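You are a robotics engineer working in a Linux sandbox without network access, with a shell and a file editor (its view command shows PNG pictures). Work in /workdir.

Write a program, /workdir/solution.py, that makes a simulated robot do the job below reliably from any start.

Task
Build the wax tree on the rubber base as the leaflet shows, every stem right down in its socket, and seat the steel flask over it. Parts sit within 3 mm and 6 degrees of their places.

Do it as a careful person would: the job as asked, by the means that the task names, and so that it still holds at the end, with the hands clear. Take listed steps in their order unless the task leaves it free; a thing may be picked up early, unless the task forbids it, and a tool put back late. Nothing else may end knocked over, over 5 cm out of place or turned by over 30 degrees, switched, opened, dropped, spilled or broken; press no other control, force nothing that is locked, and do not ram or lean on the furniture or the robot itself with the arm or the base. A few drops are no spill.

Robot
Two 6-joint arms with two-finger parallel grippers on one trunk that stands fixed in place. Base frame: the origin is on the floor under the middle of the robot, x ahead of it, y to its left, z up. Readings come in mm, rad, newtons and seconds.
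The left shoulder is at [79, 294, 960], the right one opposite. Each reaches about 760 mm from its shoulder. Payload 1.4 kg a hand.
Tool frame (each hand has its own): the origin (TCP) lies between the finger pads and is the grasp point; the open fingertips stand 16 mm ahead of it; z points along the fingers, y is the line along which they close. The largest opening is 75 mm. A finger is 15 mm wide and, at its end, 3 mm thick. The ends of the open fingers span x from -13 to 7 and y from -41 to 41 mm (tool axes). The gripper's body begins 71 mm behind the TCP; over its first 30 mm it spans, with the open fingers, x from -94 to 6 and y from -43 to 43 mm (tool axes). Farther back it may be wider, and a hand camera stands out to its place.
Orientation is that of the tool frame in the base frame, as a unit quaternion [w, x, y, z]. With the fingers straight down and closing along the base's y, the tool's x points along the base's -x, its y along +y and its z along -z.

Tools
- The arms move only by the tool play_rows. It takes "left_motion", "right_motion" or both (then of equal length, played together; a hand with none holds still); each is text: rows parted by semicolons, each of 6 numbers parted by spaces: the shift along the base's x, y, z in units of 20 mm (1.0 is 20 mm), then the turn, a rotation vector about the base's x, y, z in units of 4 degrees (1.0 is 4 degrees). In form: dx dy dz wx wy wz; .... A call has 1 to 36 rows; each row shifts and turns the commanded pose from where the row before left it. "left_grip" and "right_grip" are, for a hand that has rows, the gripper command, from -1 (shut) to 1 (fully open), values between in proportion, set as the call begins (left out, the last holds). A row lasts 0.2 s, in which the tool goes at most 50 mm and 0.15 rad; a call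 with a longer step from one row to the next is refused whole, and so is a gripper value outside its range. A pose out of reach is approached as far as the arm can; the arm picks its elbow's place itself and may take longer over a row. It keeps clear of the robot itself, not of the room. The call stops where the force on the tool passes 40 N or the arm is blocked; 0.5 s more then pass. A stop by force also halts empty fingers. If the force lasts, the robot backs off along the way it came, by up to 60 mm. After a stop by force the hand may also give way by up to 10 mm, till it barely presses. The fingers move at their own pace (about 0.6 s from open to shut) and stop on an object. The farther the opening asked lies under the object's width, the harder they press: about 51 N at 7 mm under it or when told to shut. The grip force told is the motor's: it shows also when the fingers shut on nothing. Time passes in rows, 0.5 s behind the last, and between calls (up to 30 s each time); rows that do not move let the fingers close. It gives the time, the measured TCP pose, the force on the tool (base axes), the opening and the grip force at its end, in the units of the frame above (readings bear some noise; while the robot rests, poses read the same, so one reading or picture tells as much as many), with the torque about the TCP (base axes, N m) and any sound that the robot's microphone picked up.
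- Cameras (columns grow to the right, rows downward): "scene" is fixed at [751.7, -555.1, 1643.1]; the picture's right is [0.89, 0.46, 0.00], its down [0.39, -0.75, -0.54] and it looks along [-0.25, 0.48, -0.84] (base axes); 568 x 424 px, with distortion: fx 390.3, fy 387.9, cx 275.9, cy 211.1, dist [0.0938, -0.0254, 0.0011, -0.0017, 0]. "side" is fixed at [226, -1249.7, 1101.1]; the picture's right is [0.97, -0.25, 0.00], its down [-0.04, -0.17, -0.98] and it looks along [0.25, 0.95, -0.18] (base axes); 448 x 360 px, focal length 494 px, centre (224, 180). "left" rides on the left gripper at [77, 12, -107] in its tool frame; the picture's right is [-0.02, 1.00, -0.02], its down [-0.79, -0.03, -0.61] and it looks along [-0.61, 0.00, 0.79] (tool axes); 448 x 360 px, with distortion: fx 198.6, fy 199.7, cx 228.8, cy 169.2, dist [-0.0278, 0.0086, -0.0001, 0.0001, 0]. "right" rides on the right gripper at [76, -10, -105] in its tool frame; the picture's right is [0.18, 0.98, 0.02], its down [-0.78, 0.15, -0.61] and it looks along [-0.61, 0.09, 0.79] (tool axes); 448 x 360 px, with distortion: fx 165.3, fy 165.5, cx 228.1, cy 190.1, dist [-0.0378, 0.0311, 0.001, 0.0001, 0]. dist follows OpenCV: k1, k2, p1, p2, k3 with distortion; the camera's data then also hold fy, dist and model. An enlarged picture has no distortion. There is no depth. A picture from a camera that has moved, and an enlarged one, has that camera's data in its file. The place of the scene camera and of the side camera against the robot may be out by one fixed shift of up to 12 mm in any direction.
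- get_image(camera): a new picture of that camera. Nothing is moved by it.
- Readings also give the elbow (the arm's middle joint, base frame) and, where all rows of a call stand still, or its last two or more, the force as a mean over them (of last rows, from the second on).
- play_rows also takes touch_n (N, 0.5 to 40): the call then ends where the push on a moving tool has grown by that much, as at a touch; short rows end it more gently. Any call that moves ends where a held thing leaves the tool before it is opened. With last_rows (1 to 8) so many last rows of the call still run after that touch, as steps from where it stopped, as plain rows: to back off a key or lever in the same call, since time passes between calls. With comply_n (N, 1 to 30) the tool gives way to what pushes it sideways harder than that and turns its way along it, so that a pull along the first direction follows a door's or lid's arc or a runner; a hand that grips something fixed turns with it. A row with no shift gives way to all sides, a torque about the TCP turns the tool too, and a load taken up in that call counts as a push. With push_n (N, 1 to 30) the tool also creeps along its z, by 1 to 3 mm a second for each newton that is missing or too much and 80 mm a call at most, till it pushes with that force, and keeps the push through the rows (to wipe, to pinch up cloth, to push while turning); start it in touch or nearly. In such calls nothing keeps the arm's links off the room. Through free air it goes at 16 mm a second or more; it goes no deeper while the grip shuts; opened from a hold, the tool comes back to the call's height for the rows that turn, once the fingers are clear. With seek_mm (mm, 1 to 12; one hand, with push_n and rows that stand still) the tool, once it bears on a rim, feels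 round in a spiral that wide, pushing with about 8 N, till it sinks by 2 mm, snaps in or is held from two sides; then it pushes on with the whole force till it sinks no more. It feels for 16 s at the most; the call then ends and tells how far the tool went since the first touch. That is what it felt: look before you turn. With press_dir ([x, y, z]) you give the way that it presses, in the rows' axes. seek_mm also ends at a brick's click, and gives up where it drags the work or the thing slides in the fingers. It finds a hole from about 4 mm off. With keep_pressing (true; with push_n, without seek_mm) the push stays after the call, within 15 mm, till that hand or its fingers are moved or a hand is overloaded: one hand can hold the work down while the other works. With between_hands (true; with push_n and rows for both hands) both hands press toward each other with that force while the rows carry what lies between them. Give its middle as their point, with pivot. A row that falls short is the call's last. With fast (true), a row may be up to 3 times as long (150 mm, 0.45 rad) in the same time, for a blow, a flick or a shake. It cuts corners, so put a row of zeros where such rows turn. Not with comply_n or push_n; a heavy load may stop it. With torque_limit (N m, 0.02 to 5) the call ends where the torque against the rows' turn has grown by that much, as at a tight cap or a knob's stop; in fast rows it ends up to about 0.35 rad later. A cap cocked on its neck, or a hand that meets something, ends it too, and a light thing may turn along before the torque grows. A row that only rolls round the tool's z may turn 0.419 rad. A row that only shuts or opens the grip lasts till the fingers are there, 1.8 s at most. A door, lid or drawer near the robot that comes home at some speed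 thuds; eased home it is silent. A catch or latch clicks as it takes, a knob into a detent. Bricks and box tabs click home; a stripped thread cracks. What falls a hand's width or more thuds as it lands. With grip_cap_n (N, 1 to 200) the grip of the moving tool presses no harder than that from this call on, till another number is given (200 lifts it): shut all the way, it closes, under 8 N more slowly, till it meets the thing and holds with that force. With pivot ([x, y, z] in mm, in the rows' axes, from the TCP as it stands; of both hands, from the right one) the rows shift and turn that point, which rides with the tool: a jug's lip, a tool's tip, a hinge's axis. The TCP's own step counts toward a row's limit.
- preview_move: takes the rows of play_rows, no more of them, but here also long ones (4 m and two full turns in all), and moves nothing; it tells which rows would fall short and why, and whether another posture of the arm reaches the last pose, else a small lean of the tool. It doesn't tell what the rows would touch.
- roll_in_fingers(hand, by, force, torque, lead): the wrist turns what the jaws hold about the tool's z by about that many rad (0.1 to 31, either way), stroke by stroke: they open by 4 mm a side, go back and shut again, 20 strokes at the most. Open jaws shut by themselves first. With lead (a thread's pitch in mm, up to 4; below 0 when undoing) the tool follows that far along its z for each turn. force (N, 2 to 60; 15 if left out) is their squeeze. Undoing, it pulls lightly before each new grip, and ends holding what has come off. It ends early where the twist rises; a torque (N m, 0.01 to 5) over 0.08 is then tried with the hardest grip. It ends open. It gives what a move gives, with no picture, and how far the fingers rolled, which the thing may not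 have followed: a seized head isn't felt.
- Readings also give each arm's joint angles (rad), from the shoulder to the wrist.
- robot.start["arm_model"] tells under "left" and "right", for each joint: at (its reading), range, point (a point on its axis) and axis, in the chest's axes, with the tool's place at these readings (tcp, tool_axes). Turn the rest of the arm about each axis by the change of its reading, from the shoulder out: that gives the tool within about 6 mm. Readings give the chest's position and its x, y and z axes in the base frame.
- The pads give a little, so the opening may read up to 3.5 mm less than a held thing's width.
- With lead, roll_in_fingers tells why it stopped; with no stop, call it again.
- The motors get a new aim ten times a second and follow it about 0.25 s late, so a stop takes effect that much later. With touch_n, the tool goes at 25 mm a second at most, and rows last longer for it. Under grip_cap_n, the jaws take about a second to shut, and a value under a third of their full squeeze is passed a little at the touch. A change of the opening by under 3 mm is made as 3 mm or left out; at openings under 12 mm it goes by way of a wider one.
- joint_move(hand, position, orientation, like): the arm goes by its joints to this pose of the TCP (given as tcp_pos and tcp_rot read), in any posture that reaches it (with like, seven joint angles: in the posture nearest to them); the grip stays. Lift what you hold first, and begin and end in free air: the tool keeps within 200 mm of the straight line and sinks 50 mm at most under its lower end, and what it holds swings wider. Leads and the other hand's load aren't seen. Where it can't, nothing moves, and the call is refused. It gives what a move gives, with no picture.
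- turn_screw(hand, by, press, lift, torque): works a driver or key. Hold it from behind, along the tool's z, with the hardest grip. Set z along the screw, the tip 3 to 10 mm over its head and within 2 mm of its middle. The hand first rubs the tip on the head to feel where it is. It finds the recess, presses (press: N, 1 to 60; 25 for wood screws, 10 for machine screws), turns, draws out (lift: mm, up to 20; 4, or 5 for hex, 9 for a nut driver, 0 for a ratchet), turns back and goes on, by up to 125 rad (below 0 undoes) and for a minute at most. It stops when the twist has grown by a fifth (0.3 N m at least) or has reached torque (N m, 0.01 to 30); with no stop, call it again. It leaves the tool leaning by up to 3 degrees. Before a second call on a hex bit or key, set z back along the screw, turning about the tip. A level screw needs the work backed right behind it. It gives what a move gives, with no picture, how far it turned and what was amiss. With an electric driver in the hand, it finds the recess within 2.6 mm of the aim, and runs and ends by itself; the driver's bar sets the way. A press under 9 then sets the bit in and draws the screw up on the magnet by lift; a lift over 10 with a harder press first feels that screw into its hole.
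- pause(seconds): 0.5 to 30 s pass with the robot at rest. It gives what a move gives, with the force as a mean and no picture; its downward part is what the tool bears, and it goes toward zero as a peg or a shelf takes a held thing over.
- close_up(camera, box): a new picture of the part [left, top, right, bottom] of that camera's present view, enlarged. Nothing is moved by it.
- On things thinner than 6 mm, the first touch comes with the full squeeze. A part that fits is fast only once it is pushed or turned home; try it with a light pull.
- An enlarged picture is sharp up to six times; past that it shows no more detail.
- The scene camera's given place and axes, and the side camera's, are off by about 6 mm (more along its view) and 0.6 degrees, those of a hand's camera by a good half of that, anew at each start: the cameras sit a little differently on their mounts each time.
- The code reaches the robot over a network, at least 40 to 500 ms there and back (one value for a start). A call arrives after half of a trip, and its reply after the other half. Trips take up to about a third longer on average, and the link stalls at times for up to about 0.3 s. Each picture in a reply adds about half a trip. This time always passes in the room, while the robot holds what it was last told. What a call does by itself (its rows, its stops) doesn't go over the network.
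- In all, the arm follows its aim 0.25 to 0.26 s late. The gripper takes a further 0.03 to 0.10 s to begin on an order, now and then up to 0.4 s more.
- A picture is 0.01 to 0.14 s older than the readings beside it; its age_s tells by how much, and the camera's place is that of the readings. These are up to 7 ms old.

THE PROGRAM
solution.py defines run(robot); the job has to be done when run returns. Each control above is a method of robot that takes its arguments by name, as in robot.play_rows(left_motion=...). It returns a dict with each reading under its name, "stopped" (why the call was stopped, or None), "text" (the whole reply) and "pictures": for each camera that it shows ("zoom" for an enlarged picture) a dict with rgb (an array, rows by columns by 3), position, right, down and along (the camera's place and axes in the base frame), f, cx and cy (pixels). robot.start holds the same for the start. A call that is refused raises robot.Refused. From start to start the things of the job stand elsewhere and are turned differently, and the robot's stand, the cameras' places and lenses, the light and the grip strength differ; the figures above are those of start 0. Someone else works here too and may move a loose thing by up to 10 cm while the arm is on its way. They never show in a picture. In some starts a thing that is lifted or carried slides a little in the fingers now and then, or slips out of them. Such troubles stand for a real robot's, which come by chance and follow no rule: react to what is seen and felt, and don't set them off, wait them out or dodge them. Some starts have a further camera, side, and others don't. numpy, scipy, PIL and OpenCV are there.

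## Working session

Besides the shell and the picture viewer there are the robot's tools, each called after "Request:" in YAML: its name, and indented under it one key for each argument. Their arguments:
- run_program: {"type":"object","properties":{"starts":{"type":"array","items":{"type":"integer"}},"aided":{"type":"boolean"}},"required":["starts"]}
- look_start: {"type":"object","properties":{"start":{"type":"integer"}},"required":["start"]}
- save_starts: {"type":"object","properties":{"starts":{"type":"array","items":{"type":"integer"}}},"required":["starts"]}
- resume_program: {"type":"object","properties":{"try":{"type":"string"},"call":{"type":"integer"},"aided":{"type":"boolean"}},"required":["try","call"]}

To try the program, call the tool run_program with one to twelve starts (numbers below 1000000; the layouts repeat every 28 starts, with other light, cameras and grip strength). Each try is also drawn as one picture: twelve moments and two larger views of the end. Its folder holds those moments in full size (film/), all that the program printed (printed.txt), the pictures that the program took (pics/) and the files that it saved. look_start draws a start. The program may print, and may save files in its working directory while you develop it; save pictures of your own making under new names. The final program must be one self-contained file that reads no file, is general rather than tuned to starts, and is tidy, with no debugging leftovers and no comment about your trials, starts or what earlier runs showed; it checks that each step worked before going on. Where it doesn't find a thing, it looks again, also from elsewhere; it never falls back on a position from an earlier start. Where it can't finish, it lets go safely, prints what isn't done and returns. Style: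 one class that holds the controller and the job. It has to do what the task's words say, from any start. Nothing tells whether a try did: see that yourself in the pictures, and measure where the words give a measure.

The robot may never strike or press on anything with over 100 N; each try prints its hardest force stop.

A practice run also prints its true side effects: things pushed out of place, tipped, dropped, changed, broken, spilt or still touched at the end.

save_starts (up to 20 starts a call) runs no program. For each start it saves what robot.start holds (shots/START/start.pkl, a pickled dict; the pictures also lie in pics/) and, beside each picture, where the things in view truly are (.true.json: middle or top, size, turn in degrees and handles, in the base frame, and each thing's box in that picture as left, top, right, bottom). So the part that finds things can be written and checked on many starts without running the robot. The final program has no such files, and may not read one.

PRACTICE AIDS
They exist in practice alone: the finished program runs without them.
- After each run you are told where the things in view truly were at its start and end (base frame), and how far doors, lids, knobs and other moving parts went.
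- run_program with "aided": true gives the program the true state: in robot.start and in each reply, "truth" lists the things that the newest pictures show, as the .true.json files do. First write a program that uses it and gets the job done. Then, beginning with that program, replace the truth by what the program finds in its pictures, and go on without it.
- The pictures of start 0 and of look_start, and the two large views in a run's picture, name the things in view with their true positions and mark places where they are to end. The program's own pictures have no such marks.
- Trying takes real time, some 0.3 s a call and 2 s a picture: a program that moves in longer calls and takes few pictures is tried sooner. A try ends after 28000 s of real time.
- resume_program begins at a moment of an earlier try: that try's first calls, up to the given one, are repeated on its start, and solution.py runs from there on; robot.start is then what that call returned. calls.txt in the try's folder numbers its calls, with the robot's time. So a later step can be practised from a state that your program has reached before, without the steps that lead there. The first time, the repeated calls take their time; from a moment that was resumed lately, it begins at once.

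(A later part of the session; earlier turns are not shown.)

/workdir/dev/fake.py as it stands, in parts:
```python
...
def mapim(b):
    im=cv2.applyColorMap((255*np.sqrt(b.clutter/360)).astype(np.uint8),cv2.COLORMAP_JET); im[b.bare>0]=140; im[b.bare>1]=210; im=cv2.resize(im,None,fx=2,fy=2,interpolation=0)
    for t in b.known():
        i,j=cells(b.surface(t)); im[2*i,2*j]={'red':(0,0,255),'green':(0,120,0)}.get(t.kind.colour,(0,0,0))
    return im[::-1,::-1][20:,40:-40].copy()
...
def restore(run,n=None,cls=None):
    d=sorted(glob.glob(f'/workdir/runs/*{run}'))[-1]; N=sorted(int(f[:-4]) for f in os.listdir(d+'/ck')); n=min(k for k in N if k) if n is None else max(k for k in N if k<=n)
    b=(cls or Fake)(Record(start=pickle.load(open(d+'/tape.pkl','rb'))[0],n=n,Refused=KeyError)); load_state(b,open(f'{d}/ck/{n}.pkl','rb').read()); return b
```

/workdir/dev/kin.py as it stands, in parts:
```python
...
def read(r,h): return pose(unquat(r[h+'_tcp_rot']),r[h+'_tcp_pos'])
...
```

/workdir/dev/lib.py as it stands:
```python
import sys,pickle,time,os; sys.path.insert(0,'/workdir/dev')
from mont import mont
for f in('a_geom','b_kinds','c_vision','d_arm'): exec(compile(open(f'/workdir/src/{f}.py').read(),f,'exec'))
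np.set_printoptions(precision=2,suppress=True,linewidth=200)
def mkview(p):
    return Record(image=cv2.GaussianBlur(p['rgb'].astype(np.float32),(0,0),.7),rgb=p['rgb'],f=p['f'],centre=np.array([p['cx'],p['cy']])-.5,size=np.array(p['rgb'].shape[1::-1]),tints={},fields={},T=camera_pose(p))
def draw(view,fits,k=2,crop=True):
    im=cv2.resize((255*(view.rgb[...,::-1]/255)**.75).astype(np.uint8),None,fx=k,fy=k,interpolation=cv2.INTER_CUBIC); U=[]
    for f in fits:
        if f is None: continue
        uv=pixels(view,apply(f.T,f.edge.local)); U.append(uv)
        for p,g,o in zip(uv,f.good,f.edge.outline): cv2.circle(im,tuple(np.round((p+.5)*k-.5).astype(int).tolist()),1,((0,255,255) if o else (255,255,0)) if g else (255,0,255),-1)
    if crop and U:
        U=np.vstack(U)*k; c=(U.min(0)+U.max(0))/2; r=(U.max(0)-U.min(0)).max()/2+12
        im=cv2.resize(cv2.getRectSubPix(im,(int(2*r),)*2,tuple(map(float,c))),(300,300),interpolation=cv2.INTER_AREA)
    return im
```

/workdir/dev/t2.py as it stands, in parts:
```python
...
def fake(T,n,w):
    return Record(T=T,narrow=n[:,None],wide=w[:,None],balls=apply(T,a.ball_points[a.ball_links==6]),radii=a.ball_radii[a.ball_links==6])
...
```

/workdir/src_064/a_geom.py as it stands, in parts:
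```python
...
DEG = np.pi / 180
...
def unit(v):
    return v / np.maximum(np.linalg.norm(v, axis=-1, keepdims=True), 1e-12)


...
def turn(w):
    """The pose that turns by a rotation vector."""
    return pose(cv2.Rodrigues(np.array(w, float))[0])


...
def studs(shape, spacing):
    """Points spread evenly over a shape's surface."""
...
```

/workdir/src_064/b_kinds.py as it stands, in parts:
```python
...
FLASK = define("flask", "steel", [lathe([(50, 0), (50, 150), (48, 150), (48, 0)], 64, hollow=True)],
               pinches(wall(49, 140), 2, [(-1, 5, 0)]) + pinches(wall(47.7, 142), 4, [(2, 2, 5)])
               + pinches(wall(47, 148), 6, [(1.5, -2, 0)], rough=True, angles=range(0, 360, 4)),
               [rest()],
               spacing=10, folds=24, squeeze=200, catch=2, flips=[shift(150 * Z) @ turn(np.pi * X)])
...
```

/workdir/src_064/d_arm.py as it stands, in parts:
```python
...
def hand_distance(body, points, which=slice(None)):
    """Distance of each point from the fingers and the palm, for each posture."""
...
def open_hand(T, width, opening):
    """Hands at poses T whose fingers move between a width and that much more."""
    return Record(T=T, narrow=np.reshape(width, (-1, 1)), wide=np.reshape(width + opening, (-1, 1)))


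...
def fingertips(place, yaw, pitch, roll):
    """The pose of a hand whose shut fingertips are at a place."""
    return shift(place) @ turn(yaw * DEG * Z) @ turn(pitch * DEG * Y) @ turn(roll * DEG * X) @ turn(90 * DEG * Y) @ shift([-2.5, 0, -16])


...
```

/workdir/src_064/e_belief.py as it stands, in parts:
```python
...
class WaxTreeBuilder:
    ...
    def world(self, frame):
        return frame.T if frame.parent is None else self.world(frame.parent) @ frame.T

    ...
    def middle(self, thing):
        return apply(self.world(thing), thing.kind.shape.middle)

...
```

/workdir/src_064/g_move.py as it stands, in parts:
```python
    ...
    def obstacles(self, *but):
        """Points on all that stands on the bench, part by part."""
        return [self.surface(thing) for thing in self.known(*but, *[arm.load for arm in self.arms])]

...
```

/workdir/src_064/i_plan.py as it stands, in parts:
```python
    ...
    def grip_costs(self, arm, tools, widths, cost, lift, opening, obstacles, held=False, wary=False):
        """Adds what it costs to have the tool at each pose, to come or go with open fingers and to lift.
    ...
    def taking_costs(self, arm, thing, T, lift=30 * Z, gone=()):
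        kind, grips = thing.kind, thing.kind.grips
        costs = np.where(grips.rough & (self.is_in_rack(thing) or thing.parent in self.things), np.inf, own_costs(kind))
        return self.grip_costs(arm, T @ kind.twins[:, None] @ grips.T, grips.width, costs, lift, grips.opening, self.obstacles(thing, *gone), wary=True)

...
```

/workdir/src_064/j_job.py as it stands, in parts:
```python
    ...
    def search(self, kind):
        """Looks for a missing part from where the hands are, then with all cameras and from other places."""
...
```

```bash
cd /workdir && export OMP_NUM_THREADS=1 OPENBLAS_NUM_THREADS=1 && cat > /tmp/c.py <<'E'
exec(open('/workdir/dev/fake.py').read())
out=[]
for d in sorted(glob.glob('/workdir/runs/0[3-6]*_start*/ck')):
    r=d.split('/')[-2]
    if r[:3] not in ('038','042','049','050','057','060','064'): continue
    s=open(d[:-2]+'log.txt').read()
    import re
    m=re.search(r'PICK flask \[([^\]]*)\]',s)
    if m: p=np.array(m[1].split(),float); out.append((round(np.hypot(p[0]-60,abs(p[1])-300)),r))
print(sorted(out)[::-1][:14],len(out))
b=restore('064_start25',1250); f=b.flask; arm=b.arms[1]; print(b.middle(f),np.linalg.norm((b.middle(f)-arm.foot)[:2]),b.bench.T[2,3])
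print(b.taking_costs(arm,f,b.world(f),45*Z).min(),b.taking_costs(arm,f,b.world(f),45*Z-20*X).min(),b.taking_costs(arm,f,b.world(f),0*Z).min()); cv2.imwrite('/workdir/v/a.png',mapim(b)); b.clutter*=0;print(b.taking_costs(arm,f,b.world(f),45*Z).min())
E
python3 /tmp/c.py
```

```text
[(725, '050_start106'), (725, '042_start78'), (724, '064_start134'), (669, '049_start89'), (667, '038_start61'), (658, '049_start86'), (655, '057_start114'), (619, '038_start63'), (618, '049_start91'), (614, '057_start130'), (612, '049_start88'), (611, '038_start60'), (605, '038_start62'), (603, '049_start90')] 67
[ 822.29 -290.    821.7 ] 762.3565354428351 748.2922406840377
inf inf inf
inf
```

```bash
cd /workdir && export OMP_NUM_THREADS=1 OPENBLAS_NUM_THREADS=1 && cat > /tmp/m3.py <<'E'
exec(open('/workdir/dev/fake.py').read())
b=restore('060_start119',168); f=b.flask; arm=b.arms[1]; u=unit((b.middle(f)-arm.foot)*[1,1,0]); print(np.linalg.norm((b.middle(f)-arm.foot)[:2]))
pts=studs(FLASK.shape, FLASK.shape.radius/24)
for h in (50,80,110,135):
  for pitch,roll in ((5,0),(15,0),(10,90),(20,90)):
    out=[]
    for ahead in (0,10,20):
      best=(-99,)
      for side in (1,-1):
        T=fingertips([ahead,side*65,h],0,pitch,-side*roll)
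        for _ in range(4): T[1,3]-=side*(hand_distance(open_hand(T[None],0,0),pts).min()-3)
        W=b.world(f)@np.array([turn(a*DEG*Z) for a in range(0,360,3)])
        c=b.grip_costs(arm,W@T,0,0,0*Z,0,b.obstacles(f))
        g=np.where(c<np.inf,np.degrees(np.arcsin(side*W[:,:3,1]@u)),-99)
        best=max(best,(round(g.max()),side))
      out.append(best)
    print(h,pitch,roll,out)
E
python3 /tmp/m3.py
```

```text
767.5230409498935
50 5 0 [(-99, 1), (-99, 1), (-99, 1)]
50 15 0 [(-99, 1), (-99, 1), (-99, 1)]
50 10 90 [(-3, 1), (-9, 1), (-15, 1)]
50 20 90 [(-6, 1), (-9, 1), (-15, 1)]
80 5 0 [(-99, 1), (-99, 1), (-99, 1)]
80 15 0 [(-3, 1), (-12, 1), (-99, 1)]
80 10 90 [(0, 1), (-6, 1), (-9, 1)]
80 20 90 [(-3, 1), (-9, 1), (-15, 1)]
110 5 0 [(9, -1), (0, 1), (-6, 1)]
110 15 0 [(-3, 1), (-12, 1), (-99, 1)]
110 10 90 [(0, 1), (-3, 1), (-9, 1)]
110 20 90 [(-3, 1), (-6, 1), (-12, 1)]
135 5 0 [(9, 1), (3, 1), (-6, 1)]
135 15 0 [(-3, 1), (-15, 1), (-99, 1)]
135 10 90 [(3, 1), (-3, 1), (-6, 1)]
135 20 90 [(-3, 1), (-6, 1), (-12, 1)]
```

```bash
cd /workdir && wc -l src/*.py && cat src/h_hand.py
```

```text
   152 src/a_geom.py
   191 src/b_kinds.py
   268 src/c_vision.py
   343 src/d_arm.py
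   172 src/e_belief.py
   339 src/f_look.py
   155 src/g_move.py
   334 src/h_hand.py
   206 src/i_plan.py
   287 src/j_job.py
  2447 total
    # ------------------------------------------------------------ taking and letting go

    def travel(self, arm, q):
        path = self.route(arm, q, self.body(arm.other))
        if path is None:
            raise RuntimeError(f"no clear way for the {arm.name} arm")
        arm.free_trim = arm.trim
        self.follow(arm, path)

    def arrive(self, arm, poses, focus, watched, across):
        """Takes a hand to the first of the poses that it will work in, and posts the other hand to watch.

        watched lists parts and where they will be.
        """
        postures = joints(arm, np.array(poses))
        path = self.route(arm, postures[0])
        if path is None:
            raise RuntimeError(f"no clear way for the {arm.name} arm")
        scenery = self.scenery_round(focus) + self.arm_scenery(arm, postures[-1], 2.5) + [prop(thing.kind.shape, T) for thing, T in watched if thing is arm.load]
        groups = [nearest_few(apply(T, thing.kind.studs), focus) for thing, T in watched]
        distance = max([190] + [3.2 * thing.kind.shape.radius for thing, _ in watched])
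        body = bulk(arm, np.vstack([path[::3], postures]), 0, arm.width)
        self.take_post(arm.other, focus, across, distance, body, groups, scenery, apply(body.T @ arm.load.T, arm.load.kind.studs) if self.is_laden(arm) else ())
        self.travel(arm, postures[0])

    def observe(self, arm, thing, marks=(), strict=False):
        """Looks at a part with both hands' cameras, and at the parts that mark its seat.

        One of those has to show, and so has the part, unless it goes out of sight on its way
        into the seat. If strict, it has to show to the working hand unless something hides it.
        """
        before, sightings, proof = self.belief(), [], 0
        for look, seer in ((self.look, arm.camera), (self.watch, arm)):
            thing.proof = 0
            sightings.append(look(seer, [*marks, thing]))
            proof += thing.proof
        seen = np.any(sightings, axis=0)
        if strict and not sightings[0][-1] and self.shown(arm.camera, thing) > 0.7:
            seen[-1] = False
        entering = marks and arm.load and self.misfit(thing, thing.bound_for).height < thing.bound_for.depth
        hidden = entering and not seen[-1] and all(self.shown(watcher.camera, thing) < 0.5 for watcher in self.arms)
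        lacking = [thing] * (proof < 0 or not (seen[-1] or hidden)) + list(marks[-1:]) * (not seen[:-1].any())
        if lacking:
            self.return_to(before)
            self.doubted += lacking
            self.snags.append(self.world(arm.other.camera)[:3, 3])
            raise RuntimeError(f"the {lacking[0].kind.name} is not where it was")

    def make_up(self, arm, share):
        """Aims from now on so as to make up for a share of what the joints have missed."""
        arm.trim = np.clip(arm.trim + share * (arm.goal - arm.q), -arm.errors[0] - 0.13, -arm.errors[0] + 0.13)

    def come_again(self, arm, T, run_up):
        """Backs off and comes to T anew, so that the joints stop as they did the last time."""
        q = joints(arm, T)
        self.follow(arm, [*straight_path(arm, tool_at(arm, arm.goal), tool_at(arm, q + run_up), 4), *np.linspace(q + run_up, q, 8)])
        self.note_arrival(arm, q + run_up)  # DEV

    def back_out(self, arm):
        """Leaves a tight place by the way that was noted for it."""
        way, arm.way_out = arm.way_out, None
        if way is not None:
            self.slide(arm, shift(way) @ tool_at(arm, arm.goal), 3 + np.linalg.norm(way) / 40)

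    def dock(self, arm, thing, grip):
        """Brings open fingers round a part. Gives how far they are off the grip, between the pads."""
        def off_by(height, strict=False):
            self.unsettle(thing, 0.5)
            self.observe(arm, thing, strict=strict)
            miss = difference(shift(height * Z) @ self.world(thing) @ grip.T @ shift(10 * Z), arm.T @ shift(10 * Z))
            log(f"  dock [{self.robot.n}]", height, miss[:3].round(1), (miss[3:] / DEG).round(), "F", arm.force.round())  # DEV
            return miss

        tolerance = np.r_[np.array([1.3, 1.8, 1.3]) * max(thing.kind.catch, 1 if grip.width else 1.6), np.full(3, 0.1 if grip.rough else 0.06)]
        self.snags.append(self.world(arm.camera)[:3, 3])
        miss = off_by(0, self.failures < 4) + STANDOFF * np.eye(6)[2]
        if np.any(np.abs(miss) > [20, 20, 20, 0.35, 0.35, 0.35]) or not self.has_room(arm, thing, self.world(thing) @ grip.T, grip.width, grip.opening):
            raise RuntimeError(f"the {thing.kind.name} lies otherwise than it seemed")
        hover, back = grip.hover, Z if grip.hover else -arm.T[:3, 2]
        run_up, unloaded = run_up_for(arm, self.world(thing) @ grip.T, 12 * back), arm.force
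        arm.way_out = STANDOFF * back
        self.make_up(arm, 1)
        trim, up, short = arm.trim, np.r_[arm.T[2, :3], 0, 0, 0], 0
        for attempt in range(10):
            self.come_again(arm, shift(hover * Z) @ self.world(thing) @ grip.T, run_up)
            miss, push = off_by(hover), (arm.force - unloaded) @ back
            if np.all(np.abs(miss - up * np.clip(up @ miss, -hover / 4, hover / 4)) < tolerance * (1 + 0.12 * attempt + (push > 6))):
                if hover:
                    self.slide(arm, shift(-(hover + grip.press + short + up @ miss) * Z) @ tool_at(arm, arm.goal), 2)
                if hover * grip.width:  # a ring rocks under shut fingertips, so they are not checked again
                    miss = off_by(0)
                    short = np.clip(up @ miss, 0, 3)
                if not hover * grip.width or np.all(np.abs(miss - up * np.clip(up @ miss, -grip.press, 0)) < tolerance * [2, 1.6, 2 + grip.press * (0.25 + 0.1 * attempt), 2, 2, 2]):
                    self.snags.pop()
                    return miss
                if up @ miss > 7:
                    break
            elif push > 8 or np.linalg.norm(arm.motion[:3, :6] @ (arm.trim - trim)) > 18:
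                break
            else:
                self.make_up(arm, 0.7)
        raise RuntimeError(f"the {arm.name} hand does not get round the {thing.kind.name}")

    def shut(self, arm, squeeze):
        self.follow(arm, 4 * [arm.goal], **{f"{arm.name}_grip": -1.0, "grip_cap_n": squeeze})

    def grasp(self, arm, thing, grip):
        """Shuts a hand that stands off a part on it. A hub is brittle, so a second hand shuts on it more gently."""
        miss, arm.grip, arm.tries = self.dock(arm, thing, grip), grip, 0
        self.shut(arm, thing.kind.squeeze * (0.4 if thing.kind is HUB and thing is arm.other.load else 1))
        log("  closed", arm.width, self.reply[f"{arm.name}_gripper_force"])  # DEV
        if not 0.35 * grip.width < arm.width < grip.width + (7 if grip.rough or thing.kind in BULKY else 0.5):
            self.doubted.append(thing)
            self.release(arm)
            raise RuntimeError(f"the {arm.name} hand did not get hold of the {thing.kind.name}")
        free = np.array([1, 0, 1, 0, 1, 0])  # the pads leave these as they were
        T = inverse(nudge(grip.T @ shift(10 * Z), miss * free) @ shift(-10 * Z))
        J = adjoint(inverse(T)) @ (free[:, None] * self.relation(arm, thing)[1])
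        self.assume(thing, arm, T, J @ self.doubt @ J.T + spread(0.3, grip.rough * np.array([4, 10, 4])))
        arm.load, thing.seat, thing.seated, thing.handled = thing, None, False, True
        self.unsettle(thing, 3)

    def approach(self, arm, thing, grip, lift):
        """Brings a hand to where it stands off a part, and the other hand to watch."""
        T = self.world(thing) @ grip.T
        log("PICK" if grip.width else "DRAW", thing.kind.name, self.middle(thing).round(), arm.name, round(grip.width, 1), inverse(grip.T)[:3, 2:].T.ravel().round(1), "pitch", round(np.arcsin(min(-T[2, 2], 1)) / DEG), *[lift.round()] * (not grip.width))  # DEV
        self.set_opening(arm, grip.width + grip.opening)
        sight = T[:3, :3] @ unit(arm.mount[:3, 3])
        self.arrive(arm, [T @ shift(-STANDOFF * Z), shift(lift) @ T, T], apply(T, 10 * Z), [(thing, self.world(thing))], skew(sight))
        if thing.parent is self.bench and thing.kind not in BULKY:
            self.check_turn(thing)

    def draw(self, thing, arm, hook, pull):
        """Moves a ring with the fingertips, bearing down on it harder after each failure, and looks where it has got to."""
        self.approach(arm, thing, hook, pull)
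        thing.handled |= not thing.rest.holder
        self.dock(arm, thing, hook)
        start, force = tool_at(arm, arm.goal), -0.5 * bool(hook.hover) * np.clip(self.failures, 1, 5) * Z
        for T in (start, shift(pull) @ start):
            self.slide(arm, pressing(arm, T, apply(T, 16 * Z), force), 3)
            log("  pressed", (arm.T[:3, 3] - T[:3, 3]).round(1), arm.force.round())  # DEV
        self.relax(arm)
        self.back_out(arm)
        before = thing.T
        self.lose(thing)
        self.search(thing.kind)
        thing.checked = thing.found and np.dot(gap(before, thing.T), (1, 50)) > 15
        if not thing.checked:
            raise RuntimeError(f"the {thing.kind.name} did not follow the fingers")

    def is_stuck(self, arm):
        """Whether the rack has come up with a ring: then the hand feels its weight, and the stem does not show."""
        if self.robot.pause(seconds=1)[f"{arm.name}_ft_force"][2] > -1.8:
            return False
        stem = apply(self.world(arm.load), arm.load.kind.tip + np.outer((1, 4, 7), Z))
        self.take_post(arm.other, stem[0], [X, Y], 170, None, 2 * [stem], self.scenery_round(stem[0]) + self.arm_scenery(arm, arm.q, 2.5))
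        arm.load.proof = 0
        self.look(arm.other.camera, [arm.load])
        log("STUCK?", arm.load.proof)  # DEV
        return arm.load.proof < 1

    def pick(self, arm, thing, grip):
        lift, in_rack = self.lift_for(thing), self.is_in_rack(thing)
        self.approach(arm, thing, grip, lift)
        self.grasp(arm, thing, grip)
        start, arm.way_out = tool_at(arm, arm.goal), lift
        self.back_out(arm)
        if in_rack and self.is_stuck(arm):
            self.slide(arm, start, 2)
            self.lose(thing)
            self.release(arm)
            raise RuntimeError(f"the {thing.kind.name} stuck in the rack")
        if self.is_laden(arm):
            self.make_up(arm, 0.8)
            self.follow(arm, 3 * [arm.goal])
        self.observe(arm, thing)
        self.make_up(arm, 0.8)
        log("  in hand", (difference(grip.T, inverse(thing.T)) * [1, 1, 1, 57, 57, 57]).round(1))  # DEV

    def hand_over(self, giver, offer, grip):
        taker, thing = giver.other, giver.load
        log("PASS", *self.note, grip.width, inverse(grip.T)[:3, 2:].T.ravel().round(1))  # DEV
        self.set_opening(taker, grip.width + grip.opening)
        self.arrive(giver, [tool_at(giver, offer)], apply(tool_at(giver, offer), 10 * Z), [], Z)
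        self.observe(giver, thing)
        self.travel(taker, joints(taker, self.world(thing) @ grip.T @ shift(-STANDOFF * Z)))
        self.grasp(taker, thing, grip)
        taker.way_out = None
        self.release(giver)
        if thing.kind is HUB:
            self.shut(taker, HUB.squeeze)
        self.observe(taker, thing)
        log("  in hand", (difference(grip.T, inverse(thing.T)) * [1, 1, 1, 57, 57, 57]).round(1))  # DEV

    def release(self, arm):
        """Opens a hand and draws it back."""
        self.relax(arm)
        self.follow(arm, [arm.goal])
        arm.load, arm.way_out = None, -STANDOFF * arm.T[:3, 2]
        self.set_opening(arm, arm.width + min(arm.grip.opening, OPEN_TO_LEAVE))
        self.back_out(arm)

    def set_down(self, arm, seat, twin):
        """Lays what a hand holds on the bench."""
        thing, T = arm.load, self.world(seat) @ twin
        log("SET", thing.kind.name, T[:3, 3], arm.name)  # DEV
        self.arrive(arm, [shift(height * Z) @ T @ inverse(thing.T) for height in (25, 0)], T[:3, 3], [(thing, T)], Z)
        self.observe(arm, thing)
        for camera in (arm.camera, arm.other.camera):
            self.get_bearings(camera, 2)
        self.make_up(arm, 1)
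        arm.way_out = 30 * Z
        self.slide(arm, shift(-3 * Z) @ T @ inverse(thing.T), 2.5)
        self.assume(thing, self.bench, seat.T, seat.rest.doubt / 9)
        thing.rest, thing.seat, thing.seated = seat.rest, seat, thing is self.base
        self.release(arm)
        self.observe(arm, thing)

    def put_aside(self, arm):
        """Lets what a hand holds go just over a free place of the bench, however it may come to lie."""
        thing, body = arm.load, self.body(arm)
        low = min(self.surface(thing)[:, 2].min(), hand_studs(body)[..., 2].min() - 3) - self.bench.T[2, 3]
        middle = self.middle(thing) * [1, 1, 0]
        poses = np.array([shift(spot + (2 - low) * Z) @ turn(yaw * Z) @ shift(-middle) @ arm.T
                          for spot in self.free_spots(thing, 8) for yaw in np.arange(0, 360, 15) * DEG])
        costs = self.grip_costs(arm, poses, arm.width, 0, 25 * Z, OPEN_TO_LEAVE, self.obstacles())
        log("ASIDE", thing.kind.name, costs.min())  # DEV
        if costs.min() == np.inf:
            self.go_home(arm)
            raise RuntimeError(f"no place to put the {thing.kind.name}")
        T = poses[self.vary(costs).argmin()]
        self.arrive(arm, [shift(25 * Z) @ T, T], T[:3, 3], [], Z)
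        self.slide(arm, T, 3)
        self.lose(thing)
        self.release(arm)

    # ------------------------------------------------------------ fitting

    def misfit(self, thing, seat):
        """How far a part's tip is beside and above its place in a seat, and by how much the part leans and is twisted."""
        tip = shift(thing.kind.tip)
        miss = min((difference(self.world(seat.parent) @ seat.T @ twin @ tip, self.world(thing) @ tip) for twin in thing.kind.twins),
                   key=lambda miss: miss[3:] @ miss[3:])
        return Record(aside=np.hypot(*miss[:2]), height=miss[2], lean=np.hypot(*miss[3:5]), twist=abs(miss[5]),
                      all=miss,  # DEV
                      )

    def sits_well(self, thing, grace=0):
        """Whether a part is right down in its seat and not twisted by more than a few degrees."""
        miss = self.misfit(thing, thing.seat)
        return miss.aside < (5 if thing.kind is FLASK else 2.8) and miss.height < 2.5 and (thing.kind is FLASK or miss.twist < (3 + max(thing.refits, grace)) * DEG)

    def check_fit(self, arm, thing, seat, touched):
        hubs = [hub for hub in self.things if hub.kind is HUB and hub.seated]
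        self.unsettle(thing, touched)
        self.unsettle(seat.parent, touched)
        self.observe(arm, thing, (hubs or [self.base]) * (thing.kind is HUB) + [seat.parent])
        self.note_fit(arm, thing, seat)  # DEV
        return self.misfit(thing, seat)

    def insert(self, arm, seat, twin):
        """Brings what a hand holds over a seat and down into it. Lets go only once it is seen to be in."""
        thing, kind = arm.load, arm.load.kind
        log("INSERT", kind.name, arm.name, (self.world(seat.parent) @ seat.T)[:3, 2])  # DEV

        def tool(height):
            return self.world(seat.parent) @ seat.T @ twin @ shift(height * Z) @ inverse(thing.T)

        mouth = tool(seat.depth) @ thing.T
        focus, axis = apply(mouth, kind.tip), mouth[:3, 2]
        across = unit(np.cross(axis, (tool(seat.depth) @ arm.mount)[:3, 3] - focus))
        watched = [(thing, tool(height) @ thing.T) for height in {seat.depth, seat.clear}] + [(seat.parent, self.world(seat.parent))]
        self.arrive(arm, [tool(seat.clear + 22), tool(0), tool(seat.depth)], focus, watched, across)
        self.check_fit(arm, thing, seat, 0.5)
        self.make_up(arm, 1)
        if not self.line_up(arm, seat, tool):
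            self.base.checked, arm.tries = False, arm.tries + 1
            raise RuntimeError(f"the {kind.name} does not go in")
        self.attach(thing, seat.parent)
        thing.seat, thing.checked = seat, False
        self.release(arm)
        self.check_fit(arm, thing, seat, 2)
        thing.seated = self.sits_well(thing)
        if not thing.seated:
            thing.refits += 1
            raise RuntimeError(f"the {kind.name} sits badly")

    def line_up(self, arm, seat, tool):
        """Comes to a seat's mouth again and again till the part is right over it, then pushes it home. Tells whether it went in."""
        thing, place, axis = arm.load, self.world(seat), self.world(seat)[:3, 2]
        height, run_up, held_off = seat.clear + 2, run_up_for(arm, tool(seat.depth), 12 * axis), 0
        for attempt in range(18):
            arm.way_out = (seat.clear + 22 - height) * axis
            self.come_again(arm, tool(height), run_up)
            miss = self.check_fit(arm, thing, seat, 0.2)
            held_off = (held_off + 1) * (miss.height > height + 4)
            if thing.kind in TIERS and gap(place, self.world(seat))[0] > 5.5:  # the hand shoves the tree, so this grip will not do
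                arm.tries += 1
                break
            if held_off > 2 or not self.has_room(arm, thing, tool(0), arm.width, 0, slack=2.5):
                break
            if height > seat.depth + 2 and miss.aside < 4:
                height = max(height - 28, seat.depth + 2)
            elif miss.aside < thing.kind.catch * (0.8 + 0.03 * attempt) and miss.lean < 3 * DEG and not held_off:
                if self.push_home(arm, seat, tool):
                    return True
                continue
            self.make_up(arm, 0.6)
        return False

    def push_home(self, arm, seat, tool):
        """Pushes a part that hovers over its seat down, circling where it catches. Draws it out again if that fails or the seat gives way."""
        thing, place = arm.load, self.world(seat)
        axis, miss, stuck, stalls = place[:3, 2], self.misfit(thing, seat), False, 0
        aim = seat.depth - 5.5
        T = shift((aim - miss.height) * axis) @ tool_at(arm, arm.goal)
        while stalls < 3 and max(miss.aside, gap(place, self.world(seat))[0] - 1) < 1.5 + thing.kind.catch:
            arm.way_out = (seat.clear + 22 - aim) * axis
            self.slide(arm, T, 1.8 if aim > seat.depth - 12 else 3)
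            if stuck:
                self.wiggle(arm, self.world(thing), 1.5 + 0.7 * stalls, (1 if thing.kind in TIERS else 4 + 1.5 * stalls) * DEG)
            before, miss = miss, self.check_fit(arm, thing, seat, 1 + stuck)
            if aim < 0 and miss.height < 1.5 + 0.4 * stalls:
                return True
            stuck = miss.height > max(aim + 2.5, 1.5)
            stalls += stuck and miss.height > before.height - 1.5
            aim = max(miss.height - (3.5 + stalls if stuck else 5 if miss.height > seat.depth - 4.5 else 20), -2 - stalls)
            T = tool(aim)
            if thing.kind is SPRUE:  # the bare base may slide, and only a straight push gets past its rubber lip
                T = pressing(arm, tool(miss.height - 2), self.world(thing)[:3, 3], -(1.2 + stalls) * axis) if stuck else T
                place = self.world(seat)
        self.slide(arm, tool(seat.depth + 5), 3)
        return False
```

```bash
cd /workdir && cat src/j_job.py
```

```text
    # ------------------------------------------------------------ finding the parts

    def go_home(self, arm):
        if np.any(arm.goal != arm.home) and not self.is_laden(arm):
            if self.route(arm, arm.home, self.body(arm.other)) is None:
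                self.arrive(arm, [tool_at(arm, arm.home)], self.bench.T[:3, 3] + HANDY_PLACE, [], Z)
            self.travel(arm, arm.home)

    def stand_back(self):
        for arm in self.arms * 2:
            with contextlib.suppress(RuntimeError):
                self.go_home(arm)

    def tour(self, thorough):
        """Searches the bench with the hands' cameras from several places; unless thorough, only till all parts are found."""
        for (aside, slant), (arm, side) in itertools.product(((300, 0.3), (50, 0.8)), zip(self.arms, (1, -1))):
            if not arm.load and (thorough or len(self.known()) < len(self.things)):
                ahead = np.mean([HANDY_PLACE] + [self.middle(thing) for thing in self.known()], axis=0)[0]
                with contextlib.suppress(RuntimeError):
                    self.take_post(arm, self.bench.T[:3, 3] + [ahead, side * aside, 0], unit(np.array([-0.25, side * slant, 1])), 330)
                    self.scan(arm.camera)
                    self.go_home(arm)

    def survey(self):
        """Gets to know the arms, the parts and the free room on the bench."""
        self.scan(self.fixed_cameras[0])
        for arm in self.arms:
            if not arm.friction.any():
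                self.look_at_fingers(arm.camera, arm)
                self.scan(arm.camera)
                self.set_opening(arm, 20)
                self.look_at_fingers(arm.camera, arm)
                self.measure_friction(arm)
        self.scan(self.fixed_cameras[0])
        self.tour(True)
        self.surveyed, self.woodwork = True, self.holders()
        log("missing", [thing.kind.name for thing in self.things if not thing.found], "unsure", [thing.kind.name for thing in self.known() if not thing.sure])  # DEV

    def search(self, kind):
        """Looks for a missing part from where the hands are, then with all cameras and from other places."""
        log("SEARCH", kind.name)  # DEV
        for arm in self.arms:
            if self.missing(kind):
                self.scan(arm.camera)
        if self.missing(kind):
            self.stand_back()
        for camera in self.fixed_cameras + [arm.camera for arm in self.arms]:
            if self.missing(kind):
                self.scan(camera)
        if self.missing(kind):
            self.tour(False)
        for thing in self.missing(kind):
            thing.handled, self.mistakes = True, []

    def arms_for(self, thing):
        """The arms in the order in which they suit a close look at a part."""
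        return sorted(itertools.filterfalse(self.is_laden, self.arms), key=lambda arm: (bool(arm.load), np.linalg.norm(arm.foot - self.middle(thing))))

    def inspect(self, thing):
        """Takes a close look at a part and at the room round it."""
        arm = self.arms_for(thing)[0]
        self.go_home(arm.other)
        self.take_post(arm, self.middle(thing), unit(Z + self.random.normal(0, 0.4, 3)), 230 + 130 * (self.failures % 2))
        thing.checked = True
        log("INSPECT", thing.kind.name)  # DEV
        if not self.look(arm.camera, [thing])[0]:
            self.lose(thing)
        self.scan(arm.camera)

    def find_base(self):
        """Finds where the base is and how it is turned."""
        if not self.base.found:
            self.search(BASE)
        for arm in self.arms_for(self.base) * self.base.found:
            tree = self.carried_by(self.base)
            self.go_home(arm.other)
            self.take_post(arm, self.middle(self.base), unit(Z - 0.6 * X * bool(tree)), 230 if tree else 190)
            if tree:
                self.check_turn(self.base)
            seen = self.look(arm.camera, [self.base] + tree) if tree else [self.read_hole(arm.camera)]
            if seen[0]:
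                self.base.checked = True
                if self.failures > 4 and not any(seen[1:]):  # the tree has come down
                    for thing in tree:
                        self.lose(thing)
                return
        self.lose(self.base)
        raise RuntimeError("the base is not to be seen")

    def check_tree(self, things):
        """Looks at parts of the tree from several sides, and notes whether they still sit well.

        One that does not show where nothing hides it is missing.
        """
        sightings, misses = np.zeros((2, len(things)))
        self.unsettle(self.base, 2)
        for arm in [arm for arm in self.arms * 4 if not arm.load][:4]:
            due = list(itertools.compress(things, sightings < 2))
            if due:
                focus = np.mean([self.middle(thing) for thing in due], axis=0)
                self.take_post(arm, focus, unit(Z + self.random.normal(0, 0.5, 3)), 170, None,
                               [nearest_few(self.surface(thing), self.middle(thing) + 30 * Z) for thing in due], self.scenery_round(focus))
                seen = self.look(arm.camera, [*{thing.parent: 0 for thing in things}, *things])[-len(things):]
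                sightings += seen
                misses += ~seen & [self.shown(arm.camera, thing) > 0.6 for thing in things]
        for thing, seen, missed in zip(things, sightings, misses):
            thing.checked = True
            log("  tree", thing.kind.name, seen, missed, (self.misfit(thing, thing.seat).all * [1, 1, 1, 57, 57, 57]).round(1))  # DEV
            if seen:
                thing.seated = self.sits_well(thing, 2 * thing.seated) or bool(self.carried_by(thing))
            elif (missed > 1 or not thing.seated) and not self.carried_by(thing):
                self.lose(thing)

    # ------------------------------------------------------------ the job

    def occupant(self, seat):
        return next((thing for thing in self.things if thing.seat is seat and thing.seated), None)

    def steps(self):
        """The leaflet's steps, each as the seats that it fills."""
        yield [sprue_seat(self.base)]
        sprue = self.occupant(sprue_seat(self.base))
        for tier, kind in enumerate(TIERS):
            yield [hub_seat(sprue, tier)]
            yield ring_seats(self.occupant(hub_seat(sprue, tier)), kind)
        yield [flask_seat(self.base)]

    def open_seats(self):
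        """What is left of the first step that is not done."""
        return next(filter(None, ([seat for seat in seats if not self.occupant(seat)] for seats in self.steps())), [])

    def choose_site(self):
        """A place for the base where the hands get at all sides of the tree, or None if they do where it is."""
        spots = np.unique(self.free_spots(self.base, 4) + self.free_spots(self.base, 4, self.small_parts()), axis=0)
        sites = [self.bench_seat(BASE, spot, yaw * DEG) for spot in spots for yaw in range(0, 90, 15)]
        racked = list(filter(self.is_in_rack, self.known()))
        fetching = {arm: sum(min(self.taking_costs(arm, ring, self.world(ring)).min(), 18) / len(racked) for ring in racked) for arm in self.arms}
        costs = [self.site_cost(make_seat(BASE, self.bench, self.base.T, 0), fetching) - 5] + [self.site_cost(site, fetching) for site in sites]
        log("site", np.round([*fetching.values()]), self.base.T[:2, 3].round(), round(costs[0] + 5), round(min(costs[1:], default=0)), sites and sites[np.argmin(costs[1:])].T[:2, 3])  # DEV
        return ([None] + sites)[np.argmin(costs)]

    def move_base(self, site):
        """Picks up the base, or first a part that lies where the base is to go."""
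        things = self.small_parts(site)[:1]
        self.fetch(self.seats_away(things[0], 115, [site.T[:3, 3]]) if things else [site], things)

    def fetch(self, seats, things=None):
        """Picks up a part for one of some seats, the hardest seat first."""
        kind = seats[0].kind
        things = things or [thing for thing in self.known() if thing.kind is kind and not thing.seated]
        things = [thing for thing in things if thing.seat in seats] or things
        if not things:
            self.search(kind)
            raise RuntimeError(f"a {kind.name} was missing")
        fitting = [self.seat_costs(seat) for seat in seats]
        ways = [self.ways_to_fit(thing, self.world(thing), self.lift_for(thing), fitting) for thing in things]
        costs = np.minimum([[way[0] for way in row] for row in ways], 1000)
        log("costs", costs.min(1).round(), costs.min(0).round())  # DEV
        i, j = min(zip(*linear_sum_assignment(costs)), key=lambda pair: costs[pair] - 2 * min(50, *map(np.min, fitting[pair[1]].values())))
        thing, (cost, arm, grip) = things[i], ways[i][j]
        stuck = cost == np.inf and thing.checked and self.failures > 3 or min(map(np.min, fitting[j].values())) == np.inf
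        hindrance = stuck and seats[j].parent is not self.bench and self.random.random() < 0.7 and self.hindrance(thing, seats[j])
        if hindrance:
            log("CLEAR", hindrance.kind.name)  # DEV
            self.fetch(self.seats_away(hindrance, 110 + hindrance.kind.shape.radius), [hindrance])
        elif cost < np.inf:
            thing.bound_for = seats[j]
            self.pick(arm, thing, grip)
        else:
            self.coax(thing)

    def coax(self, thing):
        """Moves a ring that no hand can take as it lies, or else looks whether it and the room round it are as they seemed."""
        way = (np.inf,)
        if thing.checked and self.is_in_rack(thing):
            way = self.way_to_swivel(thing)
        elif thing.checked and thing.kind in TIERS and abs(self.world(thing)[2, 1]) > 0.9:
            way = self.way_to_draw(thing)
        if way[0] < np.inf:
            return self.draw(thing, *way[1:])
        if thing.parent is self.bench:
            self.inspect(thing)
        else:
            self.doubted.append(thing)
        raise RuntimeError(f"no hand could take the {thing.kind.name}")

    def deliver(self, arm):
        """Takes what a hand holds a step nearer to its seat: into it, into the other hand or to a better place."""
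        kind, seat = arm.load.kind, arm.load.bound_for
        fitting, direct = self.seat_costs(seat), self.vary(self.fitting_costs(arm, seat, held=True)) + RELAY_COST * (arm.tries // 2)
        passing = self.way_to_pass(arm, fitting) if may_pass(arm.load) and direct.min() > PASSING_COST + min(fitting[arm.other].min(), 20) + 4 else (np.inf,)
        relay = self.way_to_relay(arm, fitting) if min(direct.min(), passing[0]) > RELAY_COST else (np.inf,)
        log("  direct", direct.min().round(1), "passing", round(passing[0], 1), "relay", round(relay[0], 1))  # DEV
        if min(direct.min(), passing[0], relay[0]) == np.inf:
            self.put_aside(arm)
        elif relay[0] < min(direct.min(), passing[0]):
            self.set_down(arm, *relay[1:])
        elif passing[0] < direct.min():
            self.hand_over(arm, *passing[1:])
        elif seat.parent is self.bench:
            self.set_down(arm, seat, kind.twins[direct.argmin()])
        else:
            self.insert(arm, seat, kind.twins[direct.argmin()])

    def recover(self):
        """After a step has failed: gets the hands clear, and finds out what has become of the parts in question."""
        known = self.known()
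        for arm in self.arms:
            if arm.way_out is not None:
                arm.trim = arm.free_trim
                self.back_out(arm)
        for arm in self.arms:
            if arm.load and (arm.width < 0.7 or not self.find_in_hand(arm)):
                if arm.width < 0.35 * arm.grip.width:
                    self.lose(arm.load)
                else:
                    self.put_aside(arm)
        while self.doubted:
            thing = self.doubted[-1]
            if thing.found and thing.parent is self.bench:
                self.lose(thing)
                for neighbour in filter(self.is_in_rack, self.known() if self.is_in_rack(thing) else ()):
                    self.unsettle(neighbour, 5)
            elif thing.found and thing.parent in self.things:
                self.find_base()
                self.check_tree([thing])
            self.doubted.pop()
        for kind in {thing.kind for thing in known if not thing.found}:
            self.search(kind)
        if self.failures % 3 == 0:
            self.stand_back()

    def next_step(self):
        carrier, seats = next((arm for arm in self.arms if arm.load), None), self.open_seats()
        unchecked = [thing for thing in self.things if thing.kind in TIERS and thing.seated and not thing.checked]
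        if not self.surveyed:
            self.survey()
        elif not self.base.checked:
            self.find_base()
        elif carrier and (carrier.load.bound_for.parent is self.bench or carrier.load.bound_for in seats):
            self.deliver(carrier)
        elif carrier:
            self.put_aside(carrier)
        elif unchecked and seats[0].kind not in TIERS:
            self.find_base()
            self.check_tree(unchecked)
        elif self.base.seated or self.carried_by(self.base) or not (site := self.choose_site()):
            self.fetch(seats)
        else:
            self.move_base(site)

    def build(self):
        """Works through the leaflet till it is done, or till step after step has brought nothing."""
        most = idle = 0
        while self.open_seats() and idle < 50:
            self.checkpoint()  # DEV
            try:
                if self.troubled:
                    self.recover()
                self.troubled = False
                self.next_step()
            except (RuntimeError, ValueError, cv2.error, self.robot.Refused) as trouble:
                log(f"TROUBLE [{self.robot.n}]", trouble)  # DEV
                self.troubled, self.failures = str(trouble), self.failures + 1
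            done = sum(thing.seated for thing in self.things)
            idle, self.failures = (0, 0) if done > most else (idle + 1, self.failures)
            most = max(most, done)

    def finish(self):
        """Puts down what is still held, takes the hands clear and tells how far the job got."""
        for arm in self.arms * 3:
            with contextlib.suppress(RuntimeError, self.robot.Refused):
                self.back_out(arm)
                if arm.load:
                    self.put_aside(arm)
                self.go_home(arm)
        left = [thing.kind.name for thing in self.things[1:] if not thing.seated]
        print(f"Not done ({self.troubled or 'no headway'}). Not in place: {', '.join(left)}." if left else "The tree is built and the flask is seated.")


def run(robot):
    builder = WaxTreeBuilder(robot)
    try:
        builder.build()
    finally:
        builder.finish()
```

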